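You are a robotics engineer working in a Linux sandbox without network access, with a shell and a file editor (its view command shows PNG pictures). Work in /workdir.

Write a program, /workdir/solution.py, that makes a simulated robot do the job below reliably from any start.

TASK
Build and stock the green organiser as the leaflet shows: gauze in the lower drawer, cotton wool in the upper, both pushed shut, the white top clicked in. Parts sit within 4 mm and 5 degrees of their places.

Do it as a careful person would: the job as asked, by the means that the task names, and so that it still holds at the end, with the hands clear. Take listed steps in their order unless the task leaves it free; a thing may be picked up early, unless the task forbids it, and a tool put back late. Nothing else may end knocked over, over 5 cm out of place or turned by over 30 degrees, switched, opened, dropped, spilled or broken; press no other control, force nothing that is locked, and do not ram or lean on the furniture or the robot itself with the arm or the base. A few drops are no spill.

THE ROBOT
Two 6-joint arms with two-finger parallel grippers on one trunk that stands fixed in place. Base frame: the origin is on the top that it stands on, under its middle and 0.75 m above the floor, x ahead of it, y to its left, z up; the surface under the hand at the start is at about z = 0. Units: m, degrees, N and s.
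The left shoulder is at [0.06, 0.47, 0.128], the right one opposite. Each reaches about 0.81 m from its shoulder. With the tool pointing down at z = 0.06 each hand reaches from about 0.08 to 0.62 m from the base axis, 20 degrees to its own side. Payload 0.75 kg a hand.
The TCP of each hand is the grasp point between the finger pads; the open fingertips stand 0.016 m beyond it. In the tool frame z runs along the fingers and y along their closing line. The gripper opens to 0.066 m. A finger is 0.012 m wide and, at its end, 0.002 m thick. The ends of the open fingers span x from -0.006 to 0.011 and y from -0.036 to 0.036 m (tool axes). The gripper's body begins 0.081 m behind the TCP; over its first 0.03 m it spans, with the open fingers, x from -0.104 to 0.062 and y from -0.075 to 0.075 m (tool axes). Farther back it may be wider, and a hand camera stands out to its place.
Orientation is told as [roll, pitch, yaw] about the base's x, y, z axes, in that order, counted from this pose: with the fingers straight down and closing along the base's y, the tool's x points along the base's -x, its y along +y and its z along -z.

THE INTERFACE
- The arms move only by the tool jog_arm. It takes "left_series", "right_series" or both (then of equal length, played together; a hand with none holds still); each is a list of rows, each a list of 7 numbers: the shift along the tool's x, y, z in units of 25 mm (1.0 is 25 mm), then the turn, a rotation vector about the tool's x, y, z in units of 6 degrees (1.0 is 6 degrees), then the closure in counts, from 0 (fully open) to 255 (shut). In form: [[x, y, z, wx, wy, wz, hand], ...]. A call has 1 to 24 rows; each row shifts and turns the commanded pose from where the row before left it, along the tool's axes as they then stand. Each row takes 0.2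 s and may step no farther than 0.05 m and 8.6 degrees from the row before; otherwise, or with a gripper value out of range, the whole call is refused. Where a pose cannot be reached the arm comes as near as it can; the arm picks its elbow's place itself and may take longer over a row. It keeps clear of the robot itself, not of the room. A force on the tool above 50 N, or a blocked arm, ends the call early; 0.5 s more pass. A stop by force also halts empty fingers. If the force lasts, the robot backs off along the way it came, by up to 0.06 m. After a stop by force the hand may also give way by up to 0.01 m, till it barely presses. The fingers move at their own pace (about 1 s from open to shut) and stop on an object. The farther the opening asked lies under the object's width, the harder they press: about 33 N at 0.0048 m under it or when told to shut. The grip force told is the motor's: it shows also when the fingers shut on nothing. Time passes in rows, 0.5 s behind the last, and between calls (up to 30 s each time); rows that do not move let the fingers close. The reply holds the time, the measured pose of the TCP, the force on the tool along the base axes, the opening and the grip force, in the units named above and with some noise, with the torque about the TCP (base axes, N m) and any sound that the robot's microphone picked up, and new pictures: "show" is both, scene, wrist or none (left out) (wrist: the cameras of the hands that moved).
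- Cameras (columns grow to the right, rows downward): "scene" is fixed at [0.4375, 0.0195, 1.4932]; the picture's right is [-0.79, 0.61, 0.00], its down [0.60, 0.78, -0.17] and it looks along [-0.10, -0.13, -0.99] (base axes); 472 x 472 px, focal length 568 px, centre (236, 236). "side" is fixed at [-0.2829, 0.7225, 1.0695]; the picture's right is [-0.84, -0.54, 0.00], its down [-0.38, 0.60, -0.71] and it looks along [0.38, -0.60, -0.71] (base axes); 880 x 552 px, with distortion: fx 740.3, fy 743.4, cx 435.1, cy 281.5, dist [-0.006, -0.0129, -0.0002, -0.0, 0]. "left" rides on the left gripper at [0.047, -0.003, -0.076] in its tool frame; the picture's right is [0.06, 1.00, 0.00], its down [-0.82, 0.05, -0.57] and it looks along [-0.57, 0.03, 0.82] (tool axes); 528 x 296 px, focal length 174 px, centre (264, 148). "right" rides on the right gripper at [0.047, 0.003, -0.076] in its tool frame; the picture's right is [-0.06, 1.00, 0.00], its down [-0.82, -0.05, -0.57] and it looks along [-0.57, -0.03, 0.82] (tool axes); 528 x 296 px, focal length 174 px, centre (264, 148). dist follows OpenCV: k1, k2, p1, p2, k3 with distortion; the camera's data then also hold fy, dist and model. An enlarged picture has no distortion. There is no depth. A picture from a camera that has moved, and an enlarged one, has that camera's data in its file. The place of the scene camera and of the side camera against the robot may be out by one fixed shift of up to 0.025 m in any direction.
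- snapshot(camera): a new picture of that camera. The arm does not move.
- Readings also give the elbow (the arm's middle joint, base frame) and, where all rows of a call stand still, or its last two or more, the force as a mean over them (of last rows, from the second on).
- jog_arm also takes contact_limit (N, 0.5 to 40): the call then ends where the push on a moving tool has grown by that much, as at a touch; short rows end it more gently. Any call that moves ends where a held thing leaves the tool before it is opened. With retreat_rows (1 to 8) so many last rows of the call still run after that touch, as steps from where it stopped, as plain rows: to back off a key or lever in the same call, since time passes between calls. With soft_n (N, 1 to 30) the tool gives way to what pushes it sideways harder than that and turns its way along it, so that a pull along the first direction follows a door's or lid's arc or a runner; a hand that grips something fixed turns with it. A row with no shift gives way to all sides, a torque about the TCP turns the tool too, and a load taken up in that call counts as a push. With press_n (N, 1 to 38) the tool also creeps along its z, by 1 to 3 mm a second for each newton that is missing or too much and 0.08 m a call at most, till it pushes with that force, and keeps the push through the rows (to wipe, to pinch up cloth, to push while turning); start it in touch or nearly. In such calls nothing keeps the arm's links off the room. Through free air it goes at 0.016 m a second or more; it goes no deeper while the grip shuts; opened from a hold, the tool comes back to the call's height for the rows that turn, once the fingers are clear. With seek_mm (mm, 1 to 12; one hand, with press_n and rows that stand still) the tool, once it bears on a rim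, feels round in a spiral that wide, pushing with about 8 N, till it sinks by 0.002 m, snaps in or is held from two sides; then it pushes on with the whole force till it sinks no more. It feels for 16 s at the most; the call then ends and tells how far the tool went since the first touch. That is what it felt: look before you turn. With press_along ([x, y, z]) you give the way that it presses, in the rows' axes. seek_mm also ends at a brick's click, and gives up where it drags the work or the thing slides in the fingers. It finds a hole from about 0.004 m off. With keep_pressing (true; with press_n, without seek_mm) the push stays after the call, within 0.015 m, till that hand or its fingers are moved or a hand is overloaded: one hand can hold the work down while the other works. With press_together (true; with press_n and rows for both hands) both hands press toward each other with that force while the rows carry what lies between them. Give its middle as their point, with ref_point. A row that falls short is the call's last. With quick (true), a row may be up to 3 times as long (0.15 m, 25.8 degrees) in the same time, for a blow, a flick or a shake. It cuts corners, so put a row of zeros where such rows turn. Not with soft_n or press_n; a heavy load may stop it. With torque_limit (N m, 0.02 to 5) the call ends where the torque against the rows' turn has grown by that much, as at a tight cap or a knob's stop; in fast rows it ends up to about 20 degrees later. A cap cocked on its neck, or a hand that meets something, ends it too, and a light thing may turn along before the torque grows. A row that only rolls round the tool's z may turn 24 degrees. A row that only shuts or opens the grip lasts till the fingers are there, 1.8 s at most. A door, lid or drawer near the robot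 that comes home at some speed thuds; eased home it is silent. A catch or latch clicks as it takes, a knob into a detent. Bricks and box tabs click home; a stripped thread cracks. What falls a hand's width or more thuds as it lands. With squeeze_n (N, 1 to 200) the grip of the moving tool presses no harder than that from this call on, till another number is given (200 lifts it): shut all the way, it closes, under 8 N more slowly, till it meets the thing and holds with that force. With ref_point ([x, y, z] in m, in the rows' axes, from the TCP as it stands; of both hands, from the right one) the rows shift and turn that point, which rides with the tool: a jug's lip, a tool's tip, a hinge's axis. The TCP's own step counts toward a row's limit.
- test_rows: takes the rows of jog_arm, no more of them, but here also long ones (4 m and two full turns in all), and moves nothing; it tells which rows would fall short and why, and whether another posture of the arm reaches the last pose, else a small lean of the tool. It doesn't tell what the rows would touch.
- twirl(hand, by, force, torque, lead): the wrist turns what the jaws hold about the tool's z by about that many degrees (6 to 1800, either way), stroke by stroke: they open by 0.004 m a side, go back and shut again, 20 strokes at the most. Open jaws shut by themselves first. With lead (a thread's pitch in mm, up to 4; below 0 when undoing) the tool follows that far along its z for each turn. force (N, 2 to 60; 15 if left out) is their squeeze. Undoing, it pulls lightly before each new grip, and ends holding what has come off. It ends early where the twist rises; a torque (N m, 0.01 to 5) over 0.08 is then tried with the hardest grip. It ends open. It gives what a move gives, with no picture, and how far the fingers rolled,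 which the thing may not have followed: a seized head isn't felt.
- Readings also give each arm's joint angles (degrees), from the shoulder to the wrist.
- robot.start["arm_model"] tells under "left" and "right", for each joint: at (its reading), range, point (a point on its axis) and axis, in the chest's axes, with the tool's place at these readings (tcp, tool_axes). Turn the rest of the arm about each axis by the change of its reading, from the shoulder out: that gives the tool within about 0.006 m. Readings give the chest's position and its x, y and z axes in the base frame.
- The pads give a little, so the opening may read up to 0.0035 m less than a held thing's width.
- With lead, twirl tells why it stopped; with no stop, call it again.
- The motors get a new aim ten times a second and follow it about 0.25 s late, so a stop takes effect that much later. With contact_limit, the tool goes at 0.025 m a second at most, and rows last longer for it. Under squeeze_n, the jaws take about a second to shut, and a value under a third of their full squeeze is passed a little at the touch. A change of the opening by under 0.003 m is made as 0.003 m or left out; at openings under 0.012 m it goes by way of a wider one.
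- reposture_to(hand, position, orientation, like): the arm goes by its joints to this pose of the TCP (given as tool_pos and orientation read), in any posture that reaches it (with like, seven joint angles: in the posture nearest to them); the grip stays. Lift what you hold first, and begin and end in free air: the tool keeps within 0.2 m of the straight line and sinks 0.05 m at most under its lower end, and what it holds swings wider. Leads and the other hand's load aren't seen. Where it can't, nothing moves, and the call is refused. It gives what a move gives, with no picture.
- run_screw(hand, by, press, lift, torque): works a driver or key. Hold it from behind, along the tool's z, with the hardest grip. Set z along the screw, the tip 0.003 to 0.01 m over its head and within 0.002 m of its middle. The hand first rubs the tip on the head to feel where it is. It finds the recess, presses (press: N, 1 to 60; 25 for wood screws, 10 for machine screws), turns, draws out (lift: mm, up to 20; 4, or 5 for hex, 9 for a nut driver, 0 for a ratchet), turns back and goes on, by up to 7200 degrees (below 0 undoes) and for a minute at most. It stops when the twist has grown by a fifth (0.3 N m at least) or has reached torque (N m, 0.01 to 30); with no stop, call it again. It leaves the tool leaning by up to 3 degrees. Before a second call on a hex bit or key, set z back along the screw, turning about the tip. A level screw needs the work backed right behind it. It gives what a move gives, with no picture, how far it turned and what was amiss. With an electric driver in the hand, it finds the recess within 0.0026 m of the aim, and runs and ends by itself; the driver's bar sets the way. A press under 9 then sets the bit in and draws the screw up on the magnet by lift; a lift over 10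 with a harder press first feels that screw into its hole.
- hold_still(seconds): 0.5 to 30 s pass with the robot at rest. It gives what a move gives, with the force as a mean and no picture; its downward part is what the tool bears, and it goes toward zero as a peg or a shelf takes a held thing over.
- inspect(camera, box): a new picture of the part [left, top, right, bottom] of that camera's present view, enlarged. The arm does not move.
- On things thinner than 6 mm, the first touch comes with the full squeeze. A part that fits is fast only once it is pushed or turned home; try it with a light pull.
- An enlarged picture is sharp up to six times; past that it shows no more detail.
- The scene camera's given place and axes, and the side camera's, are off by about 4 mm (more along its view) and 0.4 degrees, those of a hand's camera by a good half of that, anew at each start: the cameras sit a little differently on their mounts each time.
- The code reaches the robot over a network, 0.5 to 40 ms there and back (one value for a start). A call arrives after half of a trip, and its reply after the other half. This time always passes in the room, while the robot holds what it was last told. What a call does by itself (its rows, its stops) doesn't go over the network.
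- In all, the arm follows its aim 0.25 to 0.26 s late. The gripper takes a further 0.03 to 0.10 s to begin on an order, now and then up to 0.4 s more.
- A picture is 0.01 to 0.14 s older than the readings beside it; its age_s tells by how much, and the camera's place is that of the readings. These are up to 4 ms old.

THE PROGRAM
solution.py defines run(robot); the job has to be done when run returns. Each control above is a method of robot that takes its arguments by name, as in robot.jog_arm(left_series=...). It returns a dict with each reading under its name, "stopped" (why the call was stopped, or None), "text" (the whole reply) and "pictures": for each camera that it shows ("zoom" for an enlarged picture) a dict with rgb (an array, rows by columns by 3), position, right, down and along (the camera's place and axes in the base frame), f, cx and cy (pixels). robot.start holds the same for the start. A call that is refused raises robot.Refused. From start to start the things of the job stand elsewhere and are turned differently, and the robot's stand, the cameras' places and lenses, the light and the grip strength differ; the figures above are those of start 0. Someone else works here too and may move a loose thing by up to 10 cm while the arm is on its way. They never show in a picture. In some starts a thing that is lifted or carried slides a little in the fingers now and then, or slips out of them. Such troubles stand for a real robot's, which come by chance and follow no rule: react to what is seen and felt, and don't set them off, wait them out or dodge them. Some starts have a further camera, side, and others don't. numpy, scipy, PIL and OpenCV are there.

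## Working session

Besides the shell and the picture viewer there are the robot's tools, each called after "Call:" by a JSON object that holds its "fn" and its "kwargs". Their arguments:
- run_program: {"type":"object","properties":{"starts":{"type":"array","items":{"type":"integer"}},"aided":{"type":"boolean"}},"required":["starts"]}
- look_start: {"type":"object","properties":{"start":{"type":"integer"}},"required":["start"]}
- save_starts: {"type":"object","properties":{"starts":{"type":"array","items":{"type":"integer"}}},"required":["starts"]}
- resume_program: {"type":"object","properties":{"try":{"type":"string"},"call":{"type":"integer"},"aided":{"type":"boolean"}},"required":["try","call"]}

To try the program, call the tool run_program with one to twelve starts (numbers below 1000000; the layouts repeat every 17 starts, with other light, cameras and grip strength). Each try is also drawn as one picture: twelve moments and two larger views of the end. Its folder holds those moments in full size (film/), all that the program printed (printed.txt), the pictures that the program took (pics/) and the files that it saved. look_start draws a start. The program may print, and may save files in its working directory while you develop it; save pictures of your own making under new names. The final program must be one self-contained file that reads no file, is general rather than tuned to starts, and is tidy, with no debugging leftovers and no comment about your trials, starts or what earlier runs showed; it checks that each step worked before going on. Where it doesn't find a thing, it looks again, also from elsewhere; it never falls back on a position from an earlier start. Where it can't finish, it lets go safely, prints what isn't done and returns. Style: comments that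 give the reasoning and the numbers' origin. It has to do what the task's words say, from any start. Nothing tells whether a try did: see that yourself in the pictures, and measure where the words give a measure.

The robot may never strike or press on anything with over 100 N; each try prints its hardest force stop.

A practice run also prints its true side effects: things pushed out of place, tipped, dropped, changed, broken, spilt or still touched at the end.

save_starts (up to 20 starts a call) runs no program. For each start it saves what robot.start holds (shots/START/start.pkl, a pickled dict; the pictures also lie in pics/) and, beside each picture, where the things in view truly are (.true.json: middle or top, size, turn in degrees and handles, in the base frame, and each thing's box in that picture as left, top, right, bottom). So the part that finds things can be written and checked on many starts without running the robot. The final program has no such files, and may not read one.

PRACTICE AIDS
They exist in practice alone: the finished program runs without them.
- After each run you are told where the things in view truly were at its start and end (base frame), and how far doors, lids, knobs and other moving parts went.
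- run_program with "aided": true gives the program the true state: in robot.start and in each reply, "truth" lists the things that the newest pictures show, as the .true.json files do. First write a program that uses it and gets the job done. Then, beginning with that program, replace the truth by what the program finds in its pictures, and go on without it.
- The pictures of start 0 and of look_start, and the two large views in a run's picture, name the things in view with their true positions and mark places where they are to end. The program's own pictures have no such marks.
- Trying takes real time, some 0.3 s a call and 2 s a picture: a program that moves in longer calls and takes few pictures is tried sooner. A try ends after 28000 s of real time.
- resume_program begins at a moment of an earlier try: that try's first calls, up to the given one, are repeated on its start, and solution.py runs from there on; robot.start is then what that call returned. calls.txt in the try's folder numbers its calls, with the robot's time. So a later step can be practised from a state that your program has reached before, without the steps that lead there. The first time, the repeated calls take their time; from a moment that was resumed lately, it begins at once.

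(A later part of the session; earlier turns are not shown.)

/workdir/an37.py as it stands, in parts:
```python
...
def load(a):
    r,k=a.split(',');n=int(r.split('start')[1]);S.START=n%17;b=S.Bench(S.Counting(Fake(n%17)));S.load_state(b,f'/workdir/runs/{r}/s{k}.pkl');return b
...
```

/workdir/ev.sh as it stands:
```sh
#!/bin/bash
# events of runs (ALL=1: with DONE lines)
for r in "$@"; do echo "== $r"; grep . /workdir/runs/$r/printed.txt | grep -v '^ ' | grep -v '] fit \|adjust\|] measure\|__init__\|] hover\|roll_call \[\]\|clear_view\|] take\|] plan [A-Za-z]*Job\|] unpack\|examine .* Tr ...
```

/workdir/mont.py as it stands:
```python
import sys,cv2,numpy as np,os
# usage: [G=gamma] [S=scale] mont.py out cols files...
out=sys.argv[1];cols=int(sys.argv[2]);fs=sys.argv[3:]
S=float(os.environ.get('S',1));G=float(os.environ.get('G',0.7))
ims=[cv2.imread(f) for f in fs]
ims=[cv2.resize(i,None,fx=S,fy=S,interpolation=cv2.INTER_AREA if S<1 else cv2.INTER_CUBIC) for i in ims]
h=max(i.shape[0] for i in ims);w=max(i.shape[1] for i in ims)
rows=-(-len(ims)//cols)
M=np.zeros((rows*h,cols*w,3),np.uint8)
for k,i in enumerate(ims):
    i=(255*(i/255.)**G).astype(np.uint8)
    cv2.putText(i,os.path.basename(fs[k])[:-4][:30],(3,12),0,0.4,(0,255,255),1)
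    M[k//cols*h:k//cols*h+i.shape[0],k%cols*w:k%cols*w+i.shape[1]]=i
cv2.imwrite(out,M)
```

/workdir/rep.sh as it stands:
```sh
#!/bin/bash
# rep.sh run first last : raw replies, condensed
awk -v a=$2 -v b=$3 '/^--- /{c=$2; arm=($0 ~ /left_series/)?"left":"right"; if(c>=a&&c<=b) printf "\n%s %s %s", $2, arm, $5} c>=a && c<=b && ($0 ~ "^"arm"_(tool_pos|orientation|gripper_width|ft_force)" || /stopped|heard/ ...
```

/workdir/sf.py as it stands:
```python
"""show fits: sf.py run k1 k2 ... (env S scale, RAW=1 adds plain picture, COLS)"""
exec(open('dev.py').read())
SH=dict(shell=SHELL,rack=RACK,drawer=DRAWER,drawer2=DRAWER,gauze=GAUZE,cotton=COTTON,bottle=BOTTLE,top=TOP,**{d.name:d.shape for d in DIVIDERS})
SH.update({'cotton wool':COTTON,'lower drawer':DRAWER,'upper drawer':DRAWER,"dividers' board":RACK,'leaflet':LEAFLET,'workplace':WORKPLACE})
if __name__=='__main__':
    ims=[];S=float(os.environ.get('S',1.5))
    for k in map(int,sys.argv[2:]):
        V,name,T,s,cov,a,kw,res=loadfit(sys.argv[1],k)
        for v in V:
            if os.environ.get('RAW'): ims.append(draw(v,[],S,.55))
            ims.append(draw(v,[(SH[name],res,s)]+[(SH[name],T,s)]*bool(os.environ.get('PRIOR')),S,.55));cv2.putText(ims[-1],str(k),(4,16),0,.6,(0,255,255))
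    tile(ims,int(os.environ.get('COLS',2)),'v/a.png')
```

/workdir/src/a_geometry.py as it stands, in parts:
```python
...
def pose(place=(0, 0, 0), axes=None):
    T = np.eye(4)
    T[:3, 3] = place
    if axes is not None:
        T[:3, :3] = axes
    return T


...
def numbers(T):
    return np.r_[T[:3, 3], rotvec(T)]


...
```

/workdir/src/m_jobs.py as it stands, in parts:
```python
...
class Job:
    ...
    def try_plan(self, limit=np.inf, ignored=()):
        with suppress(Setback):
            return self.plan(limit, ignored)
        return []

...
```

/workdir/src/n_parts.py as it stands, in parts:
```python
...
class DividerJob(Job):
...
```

View /workdir/v/a.png

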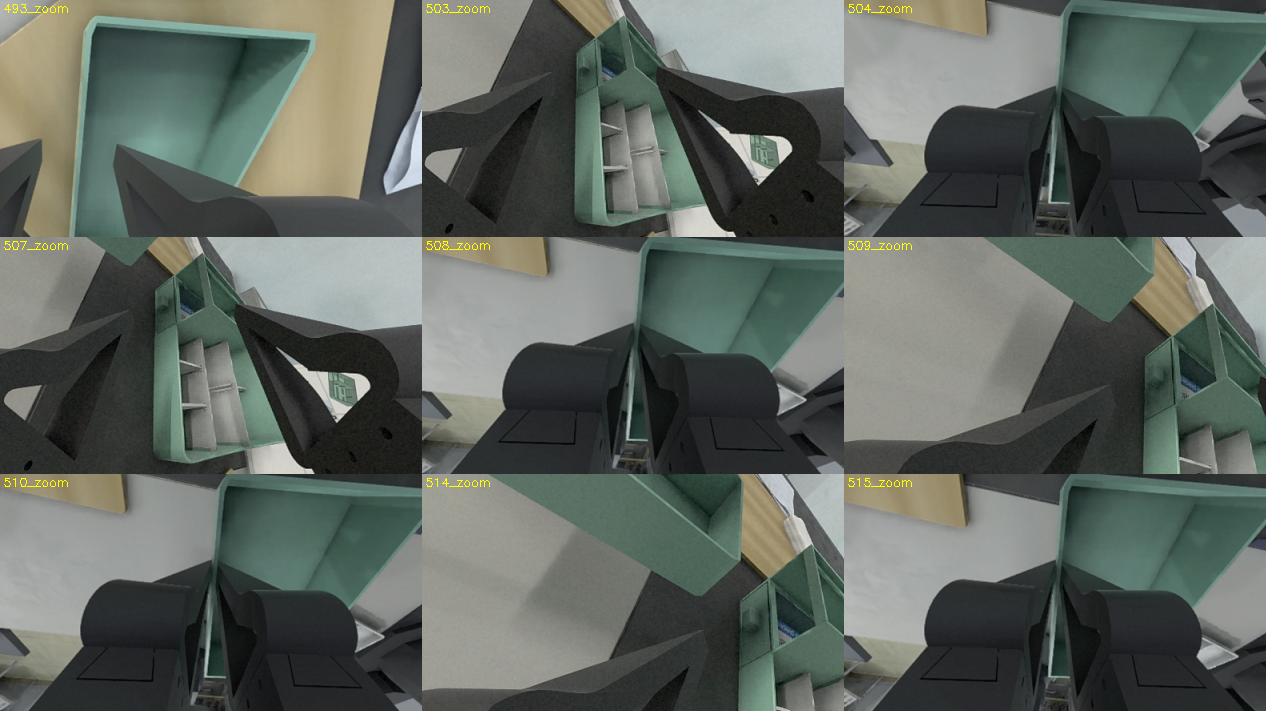

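Call:
{"fn": "run_program", "kwargs": {"starts": [189,193,194,188], "aided": true}}

```text
start 189: the program ran to its end; ended at 1219 s after 763 calls; force stops 0; side effects: none; picture: runs/032_start189/film.png
truly, at the start (base frame, m): green organiser shell middle [0.427, -0.088, 0.049], turned -81.0 degrees; tall long divider middle [0.416, -0.373, 0.04], turned -75.0 degrees; low long divider middle [0.363, -0.388, 0.028], turned -75.0 degrees; tall short divider middle [0.326, -0.468, 0.037], turned -75.0 degrees; low short divider middle [0.291, -0.334, 0.027], turned -75.0 degrees; low short divider middle [0.309, -0.4, 0.027], turned -75.0 degrees; surgical spirit bottle middle [0.526, -0.537, 0.015], turned 17.0 degrees; green drawer middle [0.239, 0.236, 0.027], turned 58.0 degrees; green drawer middle [0.194, -0.029, 0.018], turned 69.0 degrees; gauze pack middle [0.522, 0.142, 0.018], turned 58.0 degrees; folded cotton wool middle [0.43, 0.263, 0.02], turned 44.0 degrees; organiser top middle [0.072, -0.267, 0.006], turned -15.0 degrees; binder clip middle [0.331, -0.493, 0.395], turned -7.0 degrees; binder clip jaw middle [0.33, -0.499, 0.403], turned to -0.0 degrees (shut 0.0, open 40.0); white plastic pouch middle [0.336, 0.438, 0.004]; clear tape middle [0.338, 0.372, 0.007]
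truly, at the end (base frame, m): green organiser shell middle [0.427, -0.088, 0.049], turned -82.0 degrees; tall long divider middle [0.453, -0.13, 0.034], turned 98.0 degrees; low long divider middle [0.411, -0.136, 0.023], turned 98.0 degrees; tall short divider middle [0.481, -0.126, 0.031], turned 8.0 degrees; low short divider middle [0.381, -0.116, 0.021], turned 9.0 degrees; low short divider middle [0.388, -0.165, 0.021], turned 9.0 degrees; surgical spirit bottle middle [0.487, -0.164, 0.057], turned 28.0 degrees; green drawer middle [0.409, -0.015, 0.066], turned -82.0 degrees; green drawer middle [0.409, -0.014, 0.021], turned -82.0 degrees; gauze pack middle [0.415, -0.013, 0.014], turned 98.0 degrees; folded cotton wool middle [0.414, -0.012, 0.061], turned -82.0 degrees; organiser top middle [0.416, -0.013, 0.101], turned -82.0 degrees; white plastic pouch middle [0.336, 0.438, 0.004]; clear tape middle [0.338, 0.372, 0.007]; drawer board middle [0.37, 0.217, 0.003], turned -89.0 degrees
truly, parts that move: binder clip jaw turns from 0 (shut) to 40 (open) degrees: -0 at the start, -0 to -0 on the way, -0 at the end; upper organiser drawer slides from 0 (shut) to 127 (open) mm: 0 at the start, 0 to 0 on the way, 0 at the end; lower organiser drawer slides from 0 (shut) to 127 (open) mm: 1.5 at the start, 1.5 to 1.5 on the way, 1.5 at the end

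start 193: the program ran to its end; ended at 1173 s after 765 calls; force stops 1, the hardest at 50 N; side effects: none; picture: runs/032_start193/film.png
truly, at the start (base frame, m): green organiser shell middle [0.402, -0.008, 0.047], turned -85.0 degrees; tall long divider middle [0.39, -0.319, 0.037], turned -91.0 degrees; low long divider middle [0.329, -0.318, 0.025], turned -91.0 degrees; tall short divider middle [0.268, -0.39, 0.034], turned -91.0 degrees; low short divider middle [0.27, -0.24, 0.023], turned -91.0 degrees; low short divider middle [0.269, -0.314, 0.023], turned -91.0 degrees; surgical spirit bottle middle [0.526, -0.091, 0.052], turned 155.0 degrees; green drawer middle [0.226, 0.316, 0.022], turned -85.0 degrees; green drawer middle [0.324, 0.201, 0.022], turned -90.0 degrees; gauze pack middle [0.231, 0.047, 0.002], turned 5.0 degrees; folded cotton wool middle [0.449, 0.307, 0.014], turned -3.0 degrees; organiser top middle [0.488, -0.375, 0.009], turned 171.0 degrees; binder clip middle [0.327, -0.444, 0.389], turned -5.0 degrees; binder clip jaw middle [0.326, -0.451, 0.396], turned to -0.0 degrees (shut 0.0, open 40.0); drawer board middle [0.311, 0.263, -0.004], turned -85.0 degrees; glue stick middle [0.315, -0.528, 0.433], turned -175.0 degrees
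truly, at the end (base frame, m): green organiser shell middle [0.399, -0.002, 0.047], turned -85.0 degrees; tall long divider middle [0.424, -0.05, 0.031], turned 95.0 degrees; low long divider middle [0.378, -0.054, 0.019], turned 95.0 degrees; tall short divider middle [0.455, -0.046, 0.028], turned 6.0 degrees; low short divider middle [0.347, -0.029, 0.017], turned 5.0 degrees; low short divider middle [0.352, -0.083, 0.017], turned 5.0 degrees; surgical spirit bottle middle [0.46, -0.089, 0.055], turned 160.0 degrees; green drawer middle [0.383, 0.078, 0.065], turned -85.0 degrees; green drawer middle [0.383, 0.078, 0.016], turned -85.0 degrees; gauze pack middle [0.387, 0.078, 0.008], turned -84.0 degrees; folded cotton wool middle [0.39, 0.079, 0.06], turned -85.0 degrees; organiser top middle [0.391, 0.08, 0.103], turned -85.0 degrees; binder clip middle [0.327, -0.444, 0.389], turned -5.0 degrees; binder clip jaw middle [0.326, -0.451, 0.396], turned to -0.0 degrees (shut 0.0, open 40.0); drawer board middle [0.311, 0.263, -0.004], turned -85.0 degrees; glue stick middle [0.315, -0.528, 0.433], turned -175.0 degrees
truly, parts that move: binder clip jaw turns from 0 (shut) to 40 (open) degrees: -0 at the start, -0 to -0 on the way, -0 at the end; upper organiser drawer slides from 0 (shut) to 129 (open) mm: 0 at the start, 0 to 0 on the way, 0 at the end; lower organiser drawer slides from 0 (shut) to 129 (open) mm: 1.5 at the start, 1.5 to 1.5 on the way, 1.5 at the end

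start 194: the program ran to its end; ended at 330 s after 82 calls; force stops 0; side effects: none; picture: runs/032_start194/film.png
truly, at the start (base frame, m): green organiser shell middle [0.41, -0.037, 0.048], turned -95.0 degrees; tall long divider middle [0.362, -0.339, 0.039], turned -91.0 degrees; low long divider middle [0.306, -0.338, 0.027], turned -91.0 degrees; tall short divider middle [0.247, -0.407, 0.036], turned -91.0 degrees; low short divider middle [0.249, -0.265, 0.026], turned -91.0 degrees; low short divider middle [0.248, -0.335, 0.026], turned -91.0 degrees; surgical spirit bottle middle [0.129, -0.292, 0.054], turned -48.0 degrees; green drawer middle [0.327, 0.305, 0.025], turned -92.0 degrees; green drawer middle [0.268, 0.187, 0.025], turned -94.0 degrees; gauze pack middle [0.245, -0.025, 0.007], turned 21.0 degrees; folded cotton wool middle [0.52, 0.297, 0.016], turned 140.0 degrees; organiser top middle [0.464, -0.438, 0.013], turned -172.0 degrees; binder clip middle [0.28, -0.47, 0.394], turned -9.0 degrees; muscle gel tube middle [0.34, -0.552, 0.441], turned -179.0 degrees; glue stick middle [0.26, -0.553, 0.433], turned -179.0 degrees; oil dropper bottle middle [0.41, -0.552, 0.428], turned -171.0 degrees
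truly, at the end (base frame, m): green organiser shell middle [0.41, -0.037, 0.048], turned -95.0 degrees; tall long divider middle [0.362, -0.339, 0.039], turned -91.0 degrees; low long divider middle [0.306, -0.338, 0.027], turned -91.0 degrees; tall short divider middle [0.247, -0.407, 0.036], turned -91.0 degrees; low short divider middle [0.249, -0.265, 0.026], turned -91.0 degrees; low short divider middle [0.248, -0.335, 0.026], turned -91.0 degrees; surgical spirit bottle middle [0.129, -0.292, 0.054], turned -48.0 degrees; green drawer middle [0.327, 0.305, 0.025], turned -92.0 degrees; green drawer middle [0.268, 0.187, 0.025], turned -94.0 degrees; gauze pack middle [0.245, -0.025, 0.007], turned 21.0 degrees; folded cotton wool middle [0.52, 0.297, 0.016], turned 140.0 degrees; organiser top middle [0.464, -0.438, 0.013], turned -172.0 degrees; white plastic pouch middle [0.318, 0.46, 0.002]; clear tape middle [0.318, 0.393, 0.005]; drawer board middle [0.346, 0.243, 0.0], turned -94.0 degrees
truly, parts that move: upper organiser drawer slides from 0 (shut) to 123 (open) mm: 0 at the start, 0 to 0 on the way, 0 at the end; lower organiser drawer slides from 0 (shut) to 123 (open) mm: 1.4 at the start, 1.4 to 1.4 on the way, 1.4 at the end; binder clip jaw turns from 0 (shut) to 40 (open) degrees: -0 at the start, -0 to -0 on the way, -0 at the end

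start 188: the program ran to its end; ended at 1021 s after 402 calls; force stops 0; side effects: none; picture: runs/032_start188/film.png
truly, at the start (base frame, m): green organiser shell middle [0.387, -0.067, 0.049], turned -89.0 degrees; tall long divider middle [0.326, -0.334, 0.04], turned -90.0 degrees; low long divider middle [0.271, -0.334, 0.029], turned -90.0 degrees; tall short divider middle [0.216, -0.402, 0.037], turned -90.0 degrees; low short divider middle [0.215, -0.264, 0.027], turned -90.0 degrees; low short divider middle [0.216, -0.332, 0.027], turned -90.0 degrees; surgical spirit bottle middle [0.277, -0.481, 0.055], turned 156.0 degrees; green drawer middle [0.268, 0.237, 0.027], turned -91.0 degrees; green drawer middle [0.2, 0.066, 0.025], turned 13.0 degrees; gauze pack middle [0.514, 0.145, 0.017], turned -59.0 degrees; folded cotton wool middle [0.446, 0.326, 0.017], turned 2.0 degrees; organiser top middle [0.434, -0.397, 0.015], turned -160.0 degrees; binder clip middle [0.277, -0.483, 0.396], turned -9.0 degrees; muscle gel tube middle [0.338, -0.565, 0.443], turned -179.0 degrees; oil dropper bottle middle [0.408, -0.564, 0.432], turned -171.0 degrees; oil dropper bottle middle [0.478, -0.563, 0.432], turned -179.0 degrees
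truly, at the end (base frame, m): green organiser shell middle [0.381, -0.051, 0.049], turned -77.0 degrees; tall long divider middle [0.409, -0.091, 0.035], turned 103.0 degrees; low long divider middle [0.368, -0.101, 0.024], turned 103.0 degrees; tall short divider middle [0.283, -0.392, 0.0], turned -44.0 degrees; low short divider middle [0.121, -0.267, 0.029], turned -72.0 degrees; low short divider middle [0.32, -0.371, 0.002], turned -32.0 degrees; surgical spirit bottle middle [0.277, -0.481, 0.055], turned 156.0 degrees; green drawer middle [0.268, 0.237, 0.027], turned -91.0 degrees; green drawer middle [0.2, 0.066, 0.025], turned 13.0 degrees; gauze pack middle [0.514, 0.146, 0.017], turned -59.0 degrees; folded cotton wool middle [0.446, 0.327, 0.017], turned 2.0 degrees; organiser top middle [0.469, -0.415, 0.007], turned -145.0 degrees; clear tape middle [0.313, 0.381, 0.008]; white plastic pouch middle [0.314, 0.447, 0.005]; drawer board middle [0.364, 0.201, 0.003], turned -90.0 degrees; divider board middle [0.243, -0.263, 0.032], turned -72.0 degrees
truly, parts that move: upper organiser drawer slides from 0 (shut) to 121 (open) mm: -0 at the start, -0 to -0 on the way, -0 at the end; lower organiser drawer slides from 0 (shut) to 121 (open) mm: 1.4 at the start, 1.4 to 1.4 on the way, 1.4 at the end
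```

```bash
cd /workdir && W=200 ./ev.sh $(ls runs | grep ^032) | grep -v '^$' | grep -v '] end\|organiser is built' | uniq | head -50
```

```text
== 032_start188
[298s c104] get_bearings shell err [-15.91 -22.38 0.65 0.14 0.18 -0.11] 1.015/1.017 room [-3.29 -3.68 -0.76]
tall long divider: the shell has moved
[434s c157] examine top False at [43.39 -40.11 1.42] err 8.5s
[472s c167] examine top False at [46.6 -41.8 1.21] err 16.1s
[474s c168] examine top False at [46.6 -41.8 1.21] err 1.9s
low long divider: the low long divider is not where it was
[613s c230] examine low long divider False at [27.2 -33.72 2.73] err 11.0s
left short divider: the left short divider is not where it was
[763s c294] examine left short divider False at [21.62 -26.78 2.58] err 8.5s
[779s c303] examine left short divider False at [17. 43.8 2.42] err 6.8s
[780s c304] examine left short divider False at [17.2 44.4 2.42] err 0.9s
[785s c307] examine left short divider False at [42.2 -43.2 2.42] err 4.9s
[794s c313] examine left short divider False at [30.2 -37.8 2.42] err 4.8s
[800s c316] examine left short divider False at [41.2 -41. 2.42] err 5.8s
[804s c318] examine left short divider False at [41.2 -41. 2.42] err 3.8s
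[825s c327] examine left short divider False at [6. 35.4 2.42] err 11.8s
[830s c331] examine left short divider False at [6. 35.4 2.42] err 4.9s
[835s c335] examine left short divider False at [0.6 35.6 2.42] err 5.2s
[850s c343] examine left short divider False at [39.6 38.6 2.42] err 8.5s
[858s c347] examine left short divider False at [56.2 62. 2.42] err 8.0s
[859s c348] examine left short divider False at [56.2 62. 2.42] err 0.9s
[872s c355] examine left short divider False at [20.4 -11.6 2.42] err 6.3s
[873s c356] examine left short divider False at [20.2 -8.6 2.42] err 1.0s
[881s c361] examine left short divider False at [-0. -36.4 2.42] err 8.4s
[896s c369] examine left short divider False at [20. 33.8 2.42] err 7.2s
[897s c370] examine left short divider False at [23.6 39.8 2.42] err 1.0s
[898s c371] examine left short divider False at [20. 34. 2.42] err 0.9s
[909s c377] examine left short divider False at [41.6 -41.6 2.42] err 6.0s
[911s c378] examine left short divider False at [41.6 -41.6 2.42] err 1.9s
[916s c382] examine left short divider False at [17.6 45.4 2.42] err 5.3s
[926s c388] examine left short divider False at [17.2 43.2 2.42] err 2.5s
[927s c389] examine left short divider False at [17. 43.8 2.42] err 1.0s
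[932s c391] examine left short divider False at [47.8 -35.2 2.42] err 4.7s
left short divider: no arm can get there
Stopped, the left short divider could not be put in its place. Not done: left short divider, right short divider, tall short divider, lower drawer, gauze, upper drawer, cotton wool, bottle, top.
[1057s c401] VERDICT tld(0,-1,0;0) lld(1,-1,0;0) lsd(132,-252,8;5 T14) lsd(228,-82,-3;-45 T86) tsd(265,-220,-2;33 T90) gd(-79,-143,-4;0 T5) gd(-79,-143,-49;0 T5) gau(-86,175,4;18) fol(-278,150,-50;-11
== 032_start189
[128s c44] get_bearings shell err [2.02 3.97 1.31 0.12 -0.31 0.73] 1.025/1.021 room [4.4 -5.2 -0.17]
[1004s c567] plan SetAside bottle right cost [12.61]
[1018s c569] plan SetAside bottle right cost [12.61]
[1070s c591] do DONE SetAside bottle 65.7s
[1102s c591] plan SetAside bottle right cost [1.76]
[1135s c593] plan SetAside bottle right cost [1.76]
[1171s c610] do DONE SetAside bottle 68.7s
[1418s c751] SOUND heard: snap
[1442s c762] VERDICT tld(0,1,1;0) lld(0,1,1;0) lsd(1,0,1;1) lsd(1,1,1;1) tsd(0,0,1;0) gd(0,0,1;0) gd(1,0,1;0) gau(0,0,1;0) fol(-1,-1,2;0) spi(0,1,1) ot(0,0,1;0)
== 032_start193
[141s c48] get_bearings shell err [-2.89 -2.4 0.01 -0.02 -0.15 1.43] 1.115/1.108 room [0.09 -4.55 1.45]
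[600s c343] examine top False at [49.15 -37.1 0.67] err 12.3s
```

```bash
cd /workdir && grep -v '^$' runs/032_start194/printed.txt | grep 'examine\|unpack\|leaflet\|workplace' | tr -s ' ' | cut -c1-170; cat an37.py
```

```text
[ 2s c1] fit 001 leaflet*: match 0.69 sup 39 ev 22 d [0.51 3.7 0.04 0. 0.01 0.35] sd [1.41 1.46 1.01 0.19 0.19 0.48] 0.4s
[ 3s c1] fit 002 workplace*: match 0.35 sup 38 ev 2 d [-22.24 27.24 0. -0. -0.04 -3.95] sd [1.86 1.58 1.8 0.18 0.18 0.18] 0.9s
[ 137s c47] fit 027 leaflet*: match 0.69 sup 40 ev 22 d [-0.84 1.38 -0.13 -0.02 -0.05 0.12] sd [1.4 1.42 1.01 0.19 0.19 0.46] 0.2s
[ 138s c47] fit 028 workplace*: match 0.43 sup 64 ev 18 d [-1.26 6.35 -0.96 0.01 -0.12 -1.79] sd [1.52 1.07 1.69 0.16 0.16 0.14] 0.5s
[ 155s c52] examine dividers' board True at [ 36.4 -33.2 4.03] err 7.8s
[ 160s c54] examine drawer True at [27.81 18.49 2.21] err [-3. 1. -0.] 4.8s
[ 165s c56] examine drawer True at [32.98 30.4 2.21] err [-3. 1. -0.] 3.7s
[ 171s c59] examine gauze True at [24.6 -2.4 1.2] err [-2. 3. -3.] 5.7s
[ 179s c62] examine cotton wool True at [52. 29.8 1.38] err [-4. 1. 3.] 7.0s
[ 189s c65] examine top True at [ 46.4 -43.8 1.03] err [-4. -0. 0.] 8.3s
[ 196s c68] examine bottle True at [ 12.6 -29. 5.91] err [-3. 2. 1.] 6.2s
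[ 196s c69] unpack [array([0.22, 0.29, 0.02]), array([0.34, 0.26, 0.01])] 0.8s
"""an37.py run,state : plan view of a saved state"""
import sys;sys.path.insert(0,'/workdir')
from fake import *
import cv2
def load(a):
    r,k=a.split(',');n=int(r.split('start')[1]);S.START=n%17;b=S.Bench(S.Counting(Fake(n%17)));S.load_state(b,f'/workdir/runs/{r}/s{k}.pkl');return b
def plan_view(b,extra=(),box=(-.05,.75,-.6,.55),px=800):
    im=np.full((int((box[1]-box[0])*px),int((box[3]-box[2])*px),3),255,'u1')
    P=lambda p:np.c_[(box[3]-p[:,1])*px,(box[1]-p[:,0])*px].round().astype(np.int32)
    for bodies,c in((b.fixtures[1:],(150,150,150)),(b.boards,(0,140,220)),(b.things,(0,130,0)),(extra,(0,0,255))):
        for o in bodies:
            for cs in o.solids.corner_sets: cv2.polylines(im,[cv2.convexHull(P(S.apply(o.pose,cs)))],True,c,1)
    return im
if __name__=='__main__':
    b=load(sys.argv[1]);cv2.imwrite('/workdir/v/a.png',plan_view(b))
```

```bash
cd /workdir && W=200 ./ev.sh 032_start193 032_start194 | grep -v '^$' | grep -v '] end\|organiser is built' | uniq | head -30; grep -v '^$' runs/032_start188/printed.txt | awk '/get_bearings/{print;exit} /adjust|leaflet|workplace|^[a-z]/{print}' | tr -s ' ' | cut -c1-150 | awk 'NR<3 || !/adjust/ || NR%4==0' | head -24; grep -h 'get_bearings' runs/0{26,27,30}_*/printed.txt | sed 's/.*room//; s/\] .*/]/' | tr -s ' ' | tr '\n' ' '
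```

```text
== 032_start193
[141s c48] get_bearings shell err [-2.89 -2.4 0.01 -0.02 -0.15 1.43] 1.115/1.108 room [0.09 -4.55 1.45]
[600s c343] examine top False at [49.15 -37.1 0.67] err 12.3s
[619s c351] plan SetAside upper drawer left cost [0.66]
[626s c353] plan SetAside upper drawer left cost [0.6]
[651s c370] do DONE SetAside upper drawer 31.9s
[657s c370] plan SetAside gauze right cost [3.02]
[666s c372] plan SetAside gauze right cost [3.02]
[707s c393] do DONE SetAside gauze 50.0s
cotton wool: the cotton wool is not where it was
[1010s c583] examine cotton wool False at [44.35 30.68 2.27] err 1.1s
[1345s c756] STOPPED stopped in row 11 (left hand): the force on the tool passed its limit at 50 N (the readings are from after the stop); the commanded pose is now the measured one
[1345s c756] SOUND heard: snap
top: the left arm was stopped in row 11 (left hand): the force on the tool passed its limit at 50 N (the readings are from after the stop); the commanded pose is now the measured one
[1357s c764] VERDICT tld(1,0,1;0) lld(1,0,1;0) lsd(0,0,1;0) lsd(1,0,1;0) tsd(0,0,1;1) gd(1,-1,1;0) gd(1,-1,1;0) gau(2,-4,2;1) fol(1,0,2;0) spi(2,1,1) ot(0,-1,1;0)
== 032_start194
[138s c47] get_bearings shell err [-0.21 -2.29 1.67 0.28 -0.05 -0.32] 1.040/1.046 room [-4.76 2.31 0.33]
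tall long divider: no arm can get there
Stopped, the tall long divider could not be put in its place. Not done: tall long divider, low long divider, left short divider, right short divider, tall short divider, lower drawer, gauze, upper dra
[463s c81] VERDICT tld(259,-41,7;4) lld(263,-53,7;4) lsd(220,-89,7;4) lsd(169,-89,7;4) tsd(336,-179,7;4) gd(-133,-153,6;1) gd(-133,-153,-41;1) gau(80,-164,-4;26) fol(-265,82,-52;-35 T9) spi(193,-307,-
[ 2s c1] fit 001 leaflet*: match 0.65 sup 42 ev 23 d [-0.59 4.39 -0.13 0.03 -0.02 -0.22] sd [1.17 1.18 1. 0.2 0.19 0.39] 0.4s
[ 3s c1] fit 002 workplace*: match 0.32 sup 36 ev 1 d [22.41 -2.09 0.33 -0.06 0.03 1.41] sd [2.07 1.33 1.92 0.17 0.18 0.18] 0.9s
[ 50s c9] adjust [0.4, 0.5] 0.1s
[ 75s c20] adjust [0.8, 1.2, 0.6, 0.7, 0.4, 0.7] 0.2s
[ 107s c34] adjust [0.7, 1.3, 0.5, 0.6, 0.2, 0.7, 0.3, 0.9, 0.9, 0.7] 0.5s
[ 152s c51] adjust [0.9, 1.4, 0.9, 0.6, 0.5, 0.8, 1.4, 2.0, 1.1, 1.2, 1.3, 1.2, 1.4] 0.5s
[ 196s c63] adjust [0.5, 0.7, 0.6] 0.1s
[ 221s c75] adjust [0.6, 1.7, 1.2, 0.5, 0.6, 1.0, 0.5] 0.2s
[ 249s c86] adjust [0.6, 1.9, 1.1, 0.6, 0.5, 1.1, 0.5, 0.8, 1.3, 1.3, 0.7] 0.4s
[ 280s c97] adjust [1.1, 2.1, 0.8, 1.4, 1.2, 1.3, 1.8, 0.9, 1.0, 1.6, 1.2, 1.6, 2.0, 1.2] 0.6s
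[ 297s c104] fit 051 leaflet*: match 0.61 sup 44 ev 22 d [-1.33 2.29 0.12 -0.05 -0.05 0.48] sd [1.13 1.13 0.98 0.19 0.19 0.37] 0.2s
[ 298s c104] fit 052 workplace*: match 0.37 sup 51 ev 8 d [ 26.64 -13.13 0.56 -0.06 0.01 1.76] sd [1.77 0.97 1.91 0.16 0.18 0.14] 0.4s
[ 298s c104] get_bearings shell err [-15.91 -22.38 0.65 0.14 0.18 -0.11] 1.015/1.017 room [-3.29 -3.68 -0.76] [array([-0.1, -0.2, 0.1, -1. , -1.7, 1.5
 [ 4.44 -0.22 0.48]  [4.43 5.41 0.35]  [ 2.99 -2.7 -0.21]  [ 4.02 0.24 -0.49]  [-7.72 5.35 -0.67]  [-3.99 6.35 -0.78]  [-5.91 0.76 -0.36]  [-6.68 -3.23 0.24]  [ 8.81 -4.41 0.97]  [ 5.22 -2.24 -0.19]  [ 4.53 -0.77 -0.23]  [-6.08 -6.07 0.54]  [-5.38 1.2 -0.44]  [-6.64 0.38 0.42]  [-6.27 -6.12 0.43]  [ 5.08 -5.08 0.88]  [ 0.47 1.45 -0.1 ]  [ 6.48 -5.38 0.7 ]  [ 3.07 3.26 -0.46]  [ 2.17 -3.85 0.29]  [-2.07 0.46 -0.19]  [ 5.7 -7.04 0.11]  [ 0.59 -6.62 0.89]  [-0.45 -2.08 0.05]  [-1.62 -4.62 0.14]  [ 4.21 -4.73 1.38]  [10.5 1.13 0.28]  [ 2.82 3.03 -0.3 ]  [-7.06 4.11 -0.1 ]  [-5.07 5.52 0.04]  [1.56 1.21 0.01]  [ 3.17 5.23 -0.21] 
```

```bash
cd /workdir && S=1.3 python3 sf.py 032_start194 2 28 && cp v/a.png v/b.png && ls runs/032_start194/s*.pkl runs/032_start188/film
```

```text
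runs/032_start194/s071.pkl
runs/032_start194/s073.pkl
runs/032_start194/s075.pkl
runs/032_start194/s077.pkl

runs/032_start188/film:
00_0s.png
01_57s.png
02_86s.png
03_138s.png
04_180s.png
05_263s.png
06_336s.png
07_467s.png
08_581s.png
09_808s.png
10_960s.png
11_1021s.png
```

View /workdir/v/b.png

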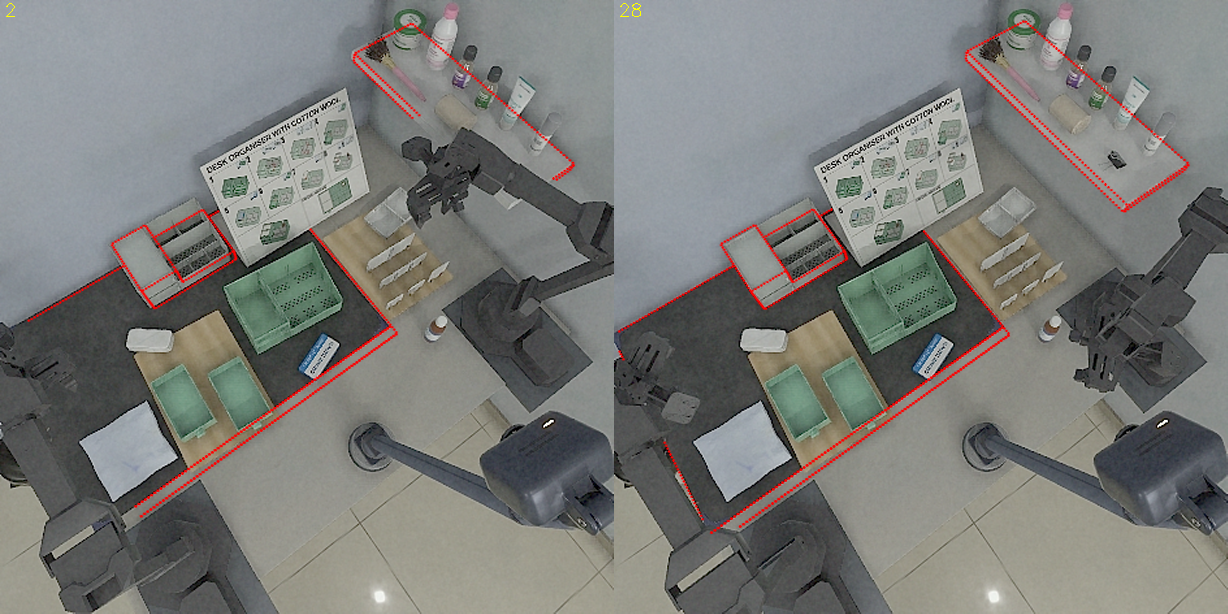

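```bash
cd /workdir && cat > an64.py <<'E'
from an37 import *
import os
b=load(sys.argv[1]); S.save_state=lambda b:None
t=[x for x in b.things if x.name==sys.argv[2]][0]; d=[d for d in S.DIVIDERS if d.name==t.name][0]
print(S.numbers(t.pose)*S.U6, t.pose[:3,2], b.table)
j=S.DividerJob(b,t,d); os.environ['WHY']='1'
print(bool(j.try_plan()))
E
python3 an64.py 032_start194,071 'tall long divider' 2>&1 | tr -s ' ' | cut -c1-200 | tail -24; grep "dividers' board" runs/032_start194/printed.txt | tr -s ' ' | cut -c1-170
```

```text
[ 359.75 -337.16 4.2 0.26 -0.26 -90.9 ] [-0.01 0. 1. ] -0.0023318823993392973
[ 0s c0] rate: left reach per pose [0 0 0] all 0 of 1360 good 0 best inf
[ 2s c0] rate: right reach per pose [1360 1360 1360] all 1360 of 1360 good 0 best inf
[ 2s c0] z [ 0.01 -0. -1. ] [('tall long divider', [14.0, 9.0]), ('fix5', [-27.0, -30.0, -29.0])]
[ 2s c0] z [ 0.01 0.5 -0.87] [('tall long divider', [13.0, 9.0]), ('fix5', [-25.0, -24.0, -25.0])]
[ 2s c0] z [-0.03 0.74 -0.67] [('tall long divider', [12.0, 7.0]), ('fix9', [-21.0, -27.0, -28.0])]
[ 2s c0] z [-0.12 -0.5 -0.86] [('tall long divider', [12.0, 7.0]), ('fix5', [-17.0, -21.0, -15.0])]
False
[ 155s c52] fit 029 dividers' board*: match 0.70 sup 320 ev 181 d [ 5.24 0.79 -6.22 0.33 -0. -0.9 ] sd [0.21 0.19 0.34 0.14 0.21 0.1 ] 0.4s
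[ 155s c52] examine dividers' board True at [ 36.4 -33.2 4.03] err 7.8s
```

```bash
cd /workdir && S=0.85 python3 mont.py v/a.png 3 runs/032_start188/film/{00_0s,03_138s,04_180s,06_336s,07_467s,08_581s}.png
```

```text
(no output)
```

View /workdir/v/a.png

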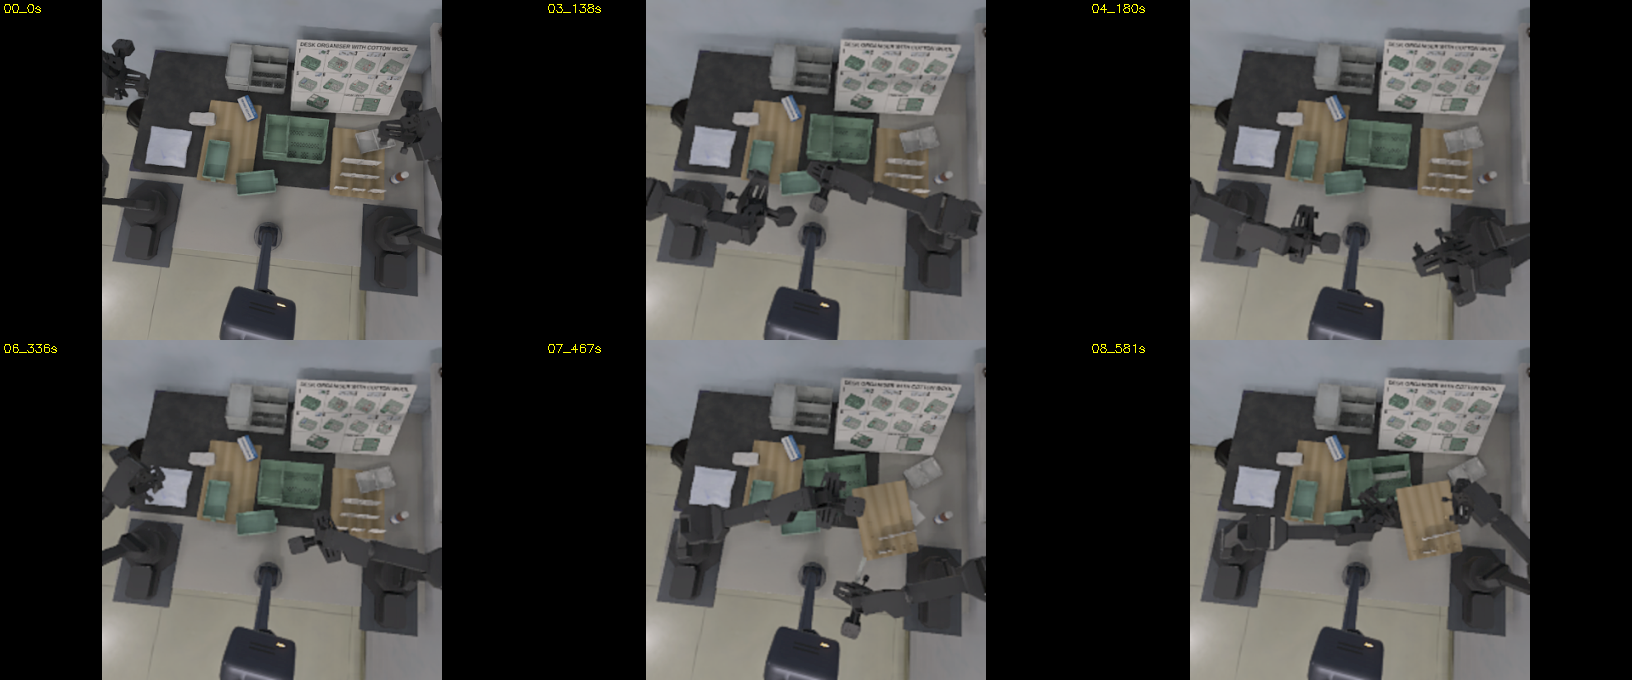

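```bash
cd /workdir && grep -v '^$' runs/032_start188/printed.txt | awk '/unpack/{f=1} f' | head -7 | tr -s ' ' | cut -c1-190; grep "dividers' board" runs/032_start188/printed.txt | tr -s ' ' | cut -c1-170; for r in $(ls runs | grep '^027\|^030\|^032'); do echo -n "${r#*start}:"; grep -h 'plan DividerJob .* long' runs/$r/printed.txt | head -2 | sed 's/.*cost \[\([0-9.]*\)\].* z \(\[[^]]*\]\) x.*/\1\2/' | tr -s ' ' | tr '\n' ' '; echo; done
```

```text
[ 357s c131] unpack [array([0.22, 0.29, 0.02]), array([0.35, 0.22, 0.01])] 1.1s
[ 360s c133] roll_call [] 3.1s
[ 362s c133] plan DividerJob tall long divider right cost [1.42] at [-34.52 0.28 62.61] z [ 0. 0.07 -1. ] x [1. 0. 0.] end [44.3 18.9 2.2] 1.9s
[ 368s c135] fit 066 tall long divider*: match 0.73 sup 156 ev 91 d [ 0.58 -0.34 -0.47 1.19 -0.49 0.11] sd [0.39 0.13 1.17 0.14 0.39 0.11] 0.3s
[ 370s c138] fit 067 tall long divider: match 0.68 sup 151 ev 84 d [-0.7 -0.32 -0.27 -0.2 -0.03 0.03] sd [0.36 0.14 0.8 0.13 0.34 0.1 ] 0.1s
[ 375s c141] take ('width', 0.0015, 33.2) 12.4s
[ 406s c147] __init__ [ 20.65 -198.08 233.02] 17.4s
[ 318s c111] fit 053 dividers' board*: match 0.57 sup 260 ev 121 d [ 4.74 2.02 -6.89 0.16 0.35 0.29] sd [0.14 0.16 0.28 0.15 0.16 0.08] 0.4s
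[ 318s c111] examine dividers' board True at [ 33. -33.2 4.13] err 11.9s
155:1.03[ 0. 0. -1.] 0.85[ 0.1 0. -0.99] 
156:1.1[ 0. 0. -1.] 0.6[ 0.1 0. -0.99] 
157:0.76[ 0. 0. -1.] 0.51[ 0. 0. -1.] 
159:2.45[ 0. 0.07 -1. ] 0.91[ 0.1 0. -0.99] 
163:0.45[ 0. 0. -1.] 0.4[ 0. 0. -1.] 
164:0.49[-0.1 0. -0.99] 0.58[ 0.1 0. -0.99] 
166:2.81[ 0. 0.07 -1. ] 0.98[ 0.1 0. -0.99] 
167:0.45[ 0. 0. -1.] 0.81[ 0. 0. -1.] 
168:0.45[ 0. 0. -1.] 0.54[ 0. 0. -1.] 
169:2.07[ 0. 0.07 -1. ] 0.59[ 0.21 0. -0.98] 
170:0.46[ 0. 0. -1.] 0.45[ 0. 0. -1.] 
171:0.66[-0.1 0. -0.99] 0.6[ 0. 0. -1.] 
173:0.93[ 0. 0. -1.] 0.53[ 0.1 0. -0.99] 
174:0.57[ 0. 0. -1.] 0.77[ 0. 0. -1.] 
175:1.24[ 0. 0. -1.] 0.83[ 0.1 0. -0.99] 
177:2.19[ 0. 0.07 -1. ] 1.15[ 0.1 0. -0.99] 
178:0.61[ 0.1 0. -0.99] 0.37[ 0. 0. -1.] 
179:1.61[ 0.1 0. -0.99] 1.15[ 0.31 0. -0.95] 
181:1.14[ 0. 0. -1.] 0.56[ 0.1 0. -0.99] 
182:2.72[ 0. 0.07 -1. ] 1.28[ 0.1 0. -0.99] 
184:0.45[ 0. 0. -1.] 0.8[ 0. 0. -1.] 
185:0.45[ 0. 0. -1.] 0.57[ 0. 0. -1.] 
188:1.42[ 0. 0.07 -1. ] 0.83[ 0.1 0. -0.99] 
189:0.94[ 0. 0. -1.] 0.83[ 0.1 0. -0.99] 
193:2.04[ 0.1 0.07 -0.99] 0.81[ 0.21 0. -0.98] 
194:
```

```bash
cd /workdir && ./rep.sh 032_start188 137 146 2>/dev/null | grep -i '^---\|right_tool\|right_orient\|right_ft_force\|right_gripper_w\|heard' | tr '\n' ' ' | sed 's/--- /\n/g; s/right_//g' | cut -c1-210; echo; ls runs/032_start188/pics | grep png | awk -F_ '$1>135 && $1<175' | tr '\n' ' '; S=1.2 python3 sf.py 032_start188 66 67 68 70
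```

```text
136_zoom.png 141_zoom.png 143_zoom.png 147_zoom.png 152_zoom.png 155_zoom.png 159_zoom.png 162_zoom.png 163_zoom.png 165_zoom.png 167_zoom.png 170_zoom.png 
```

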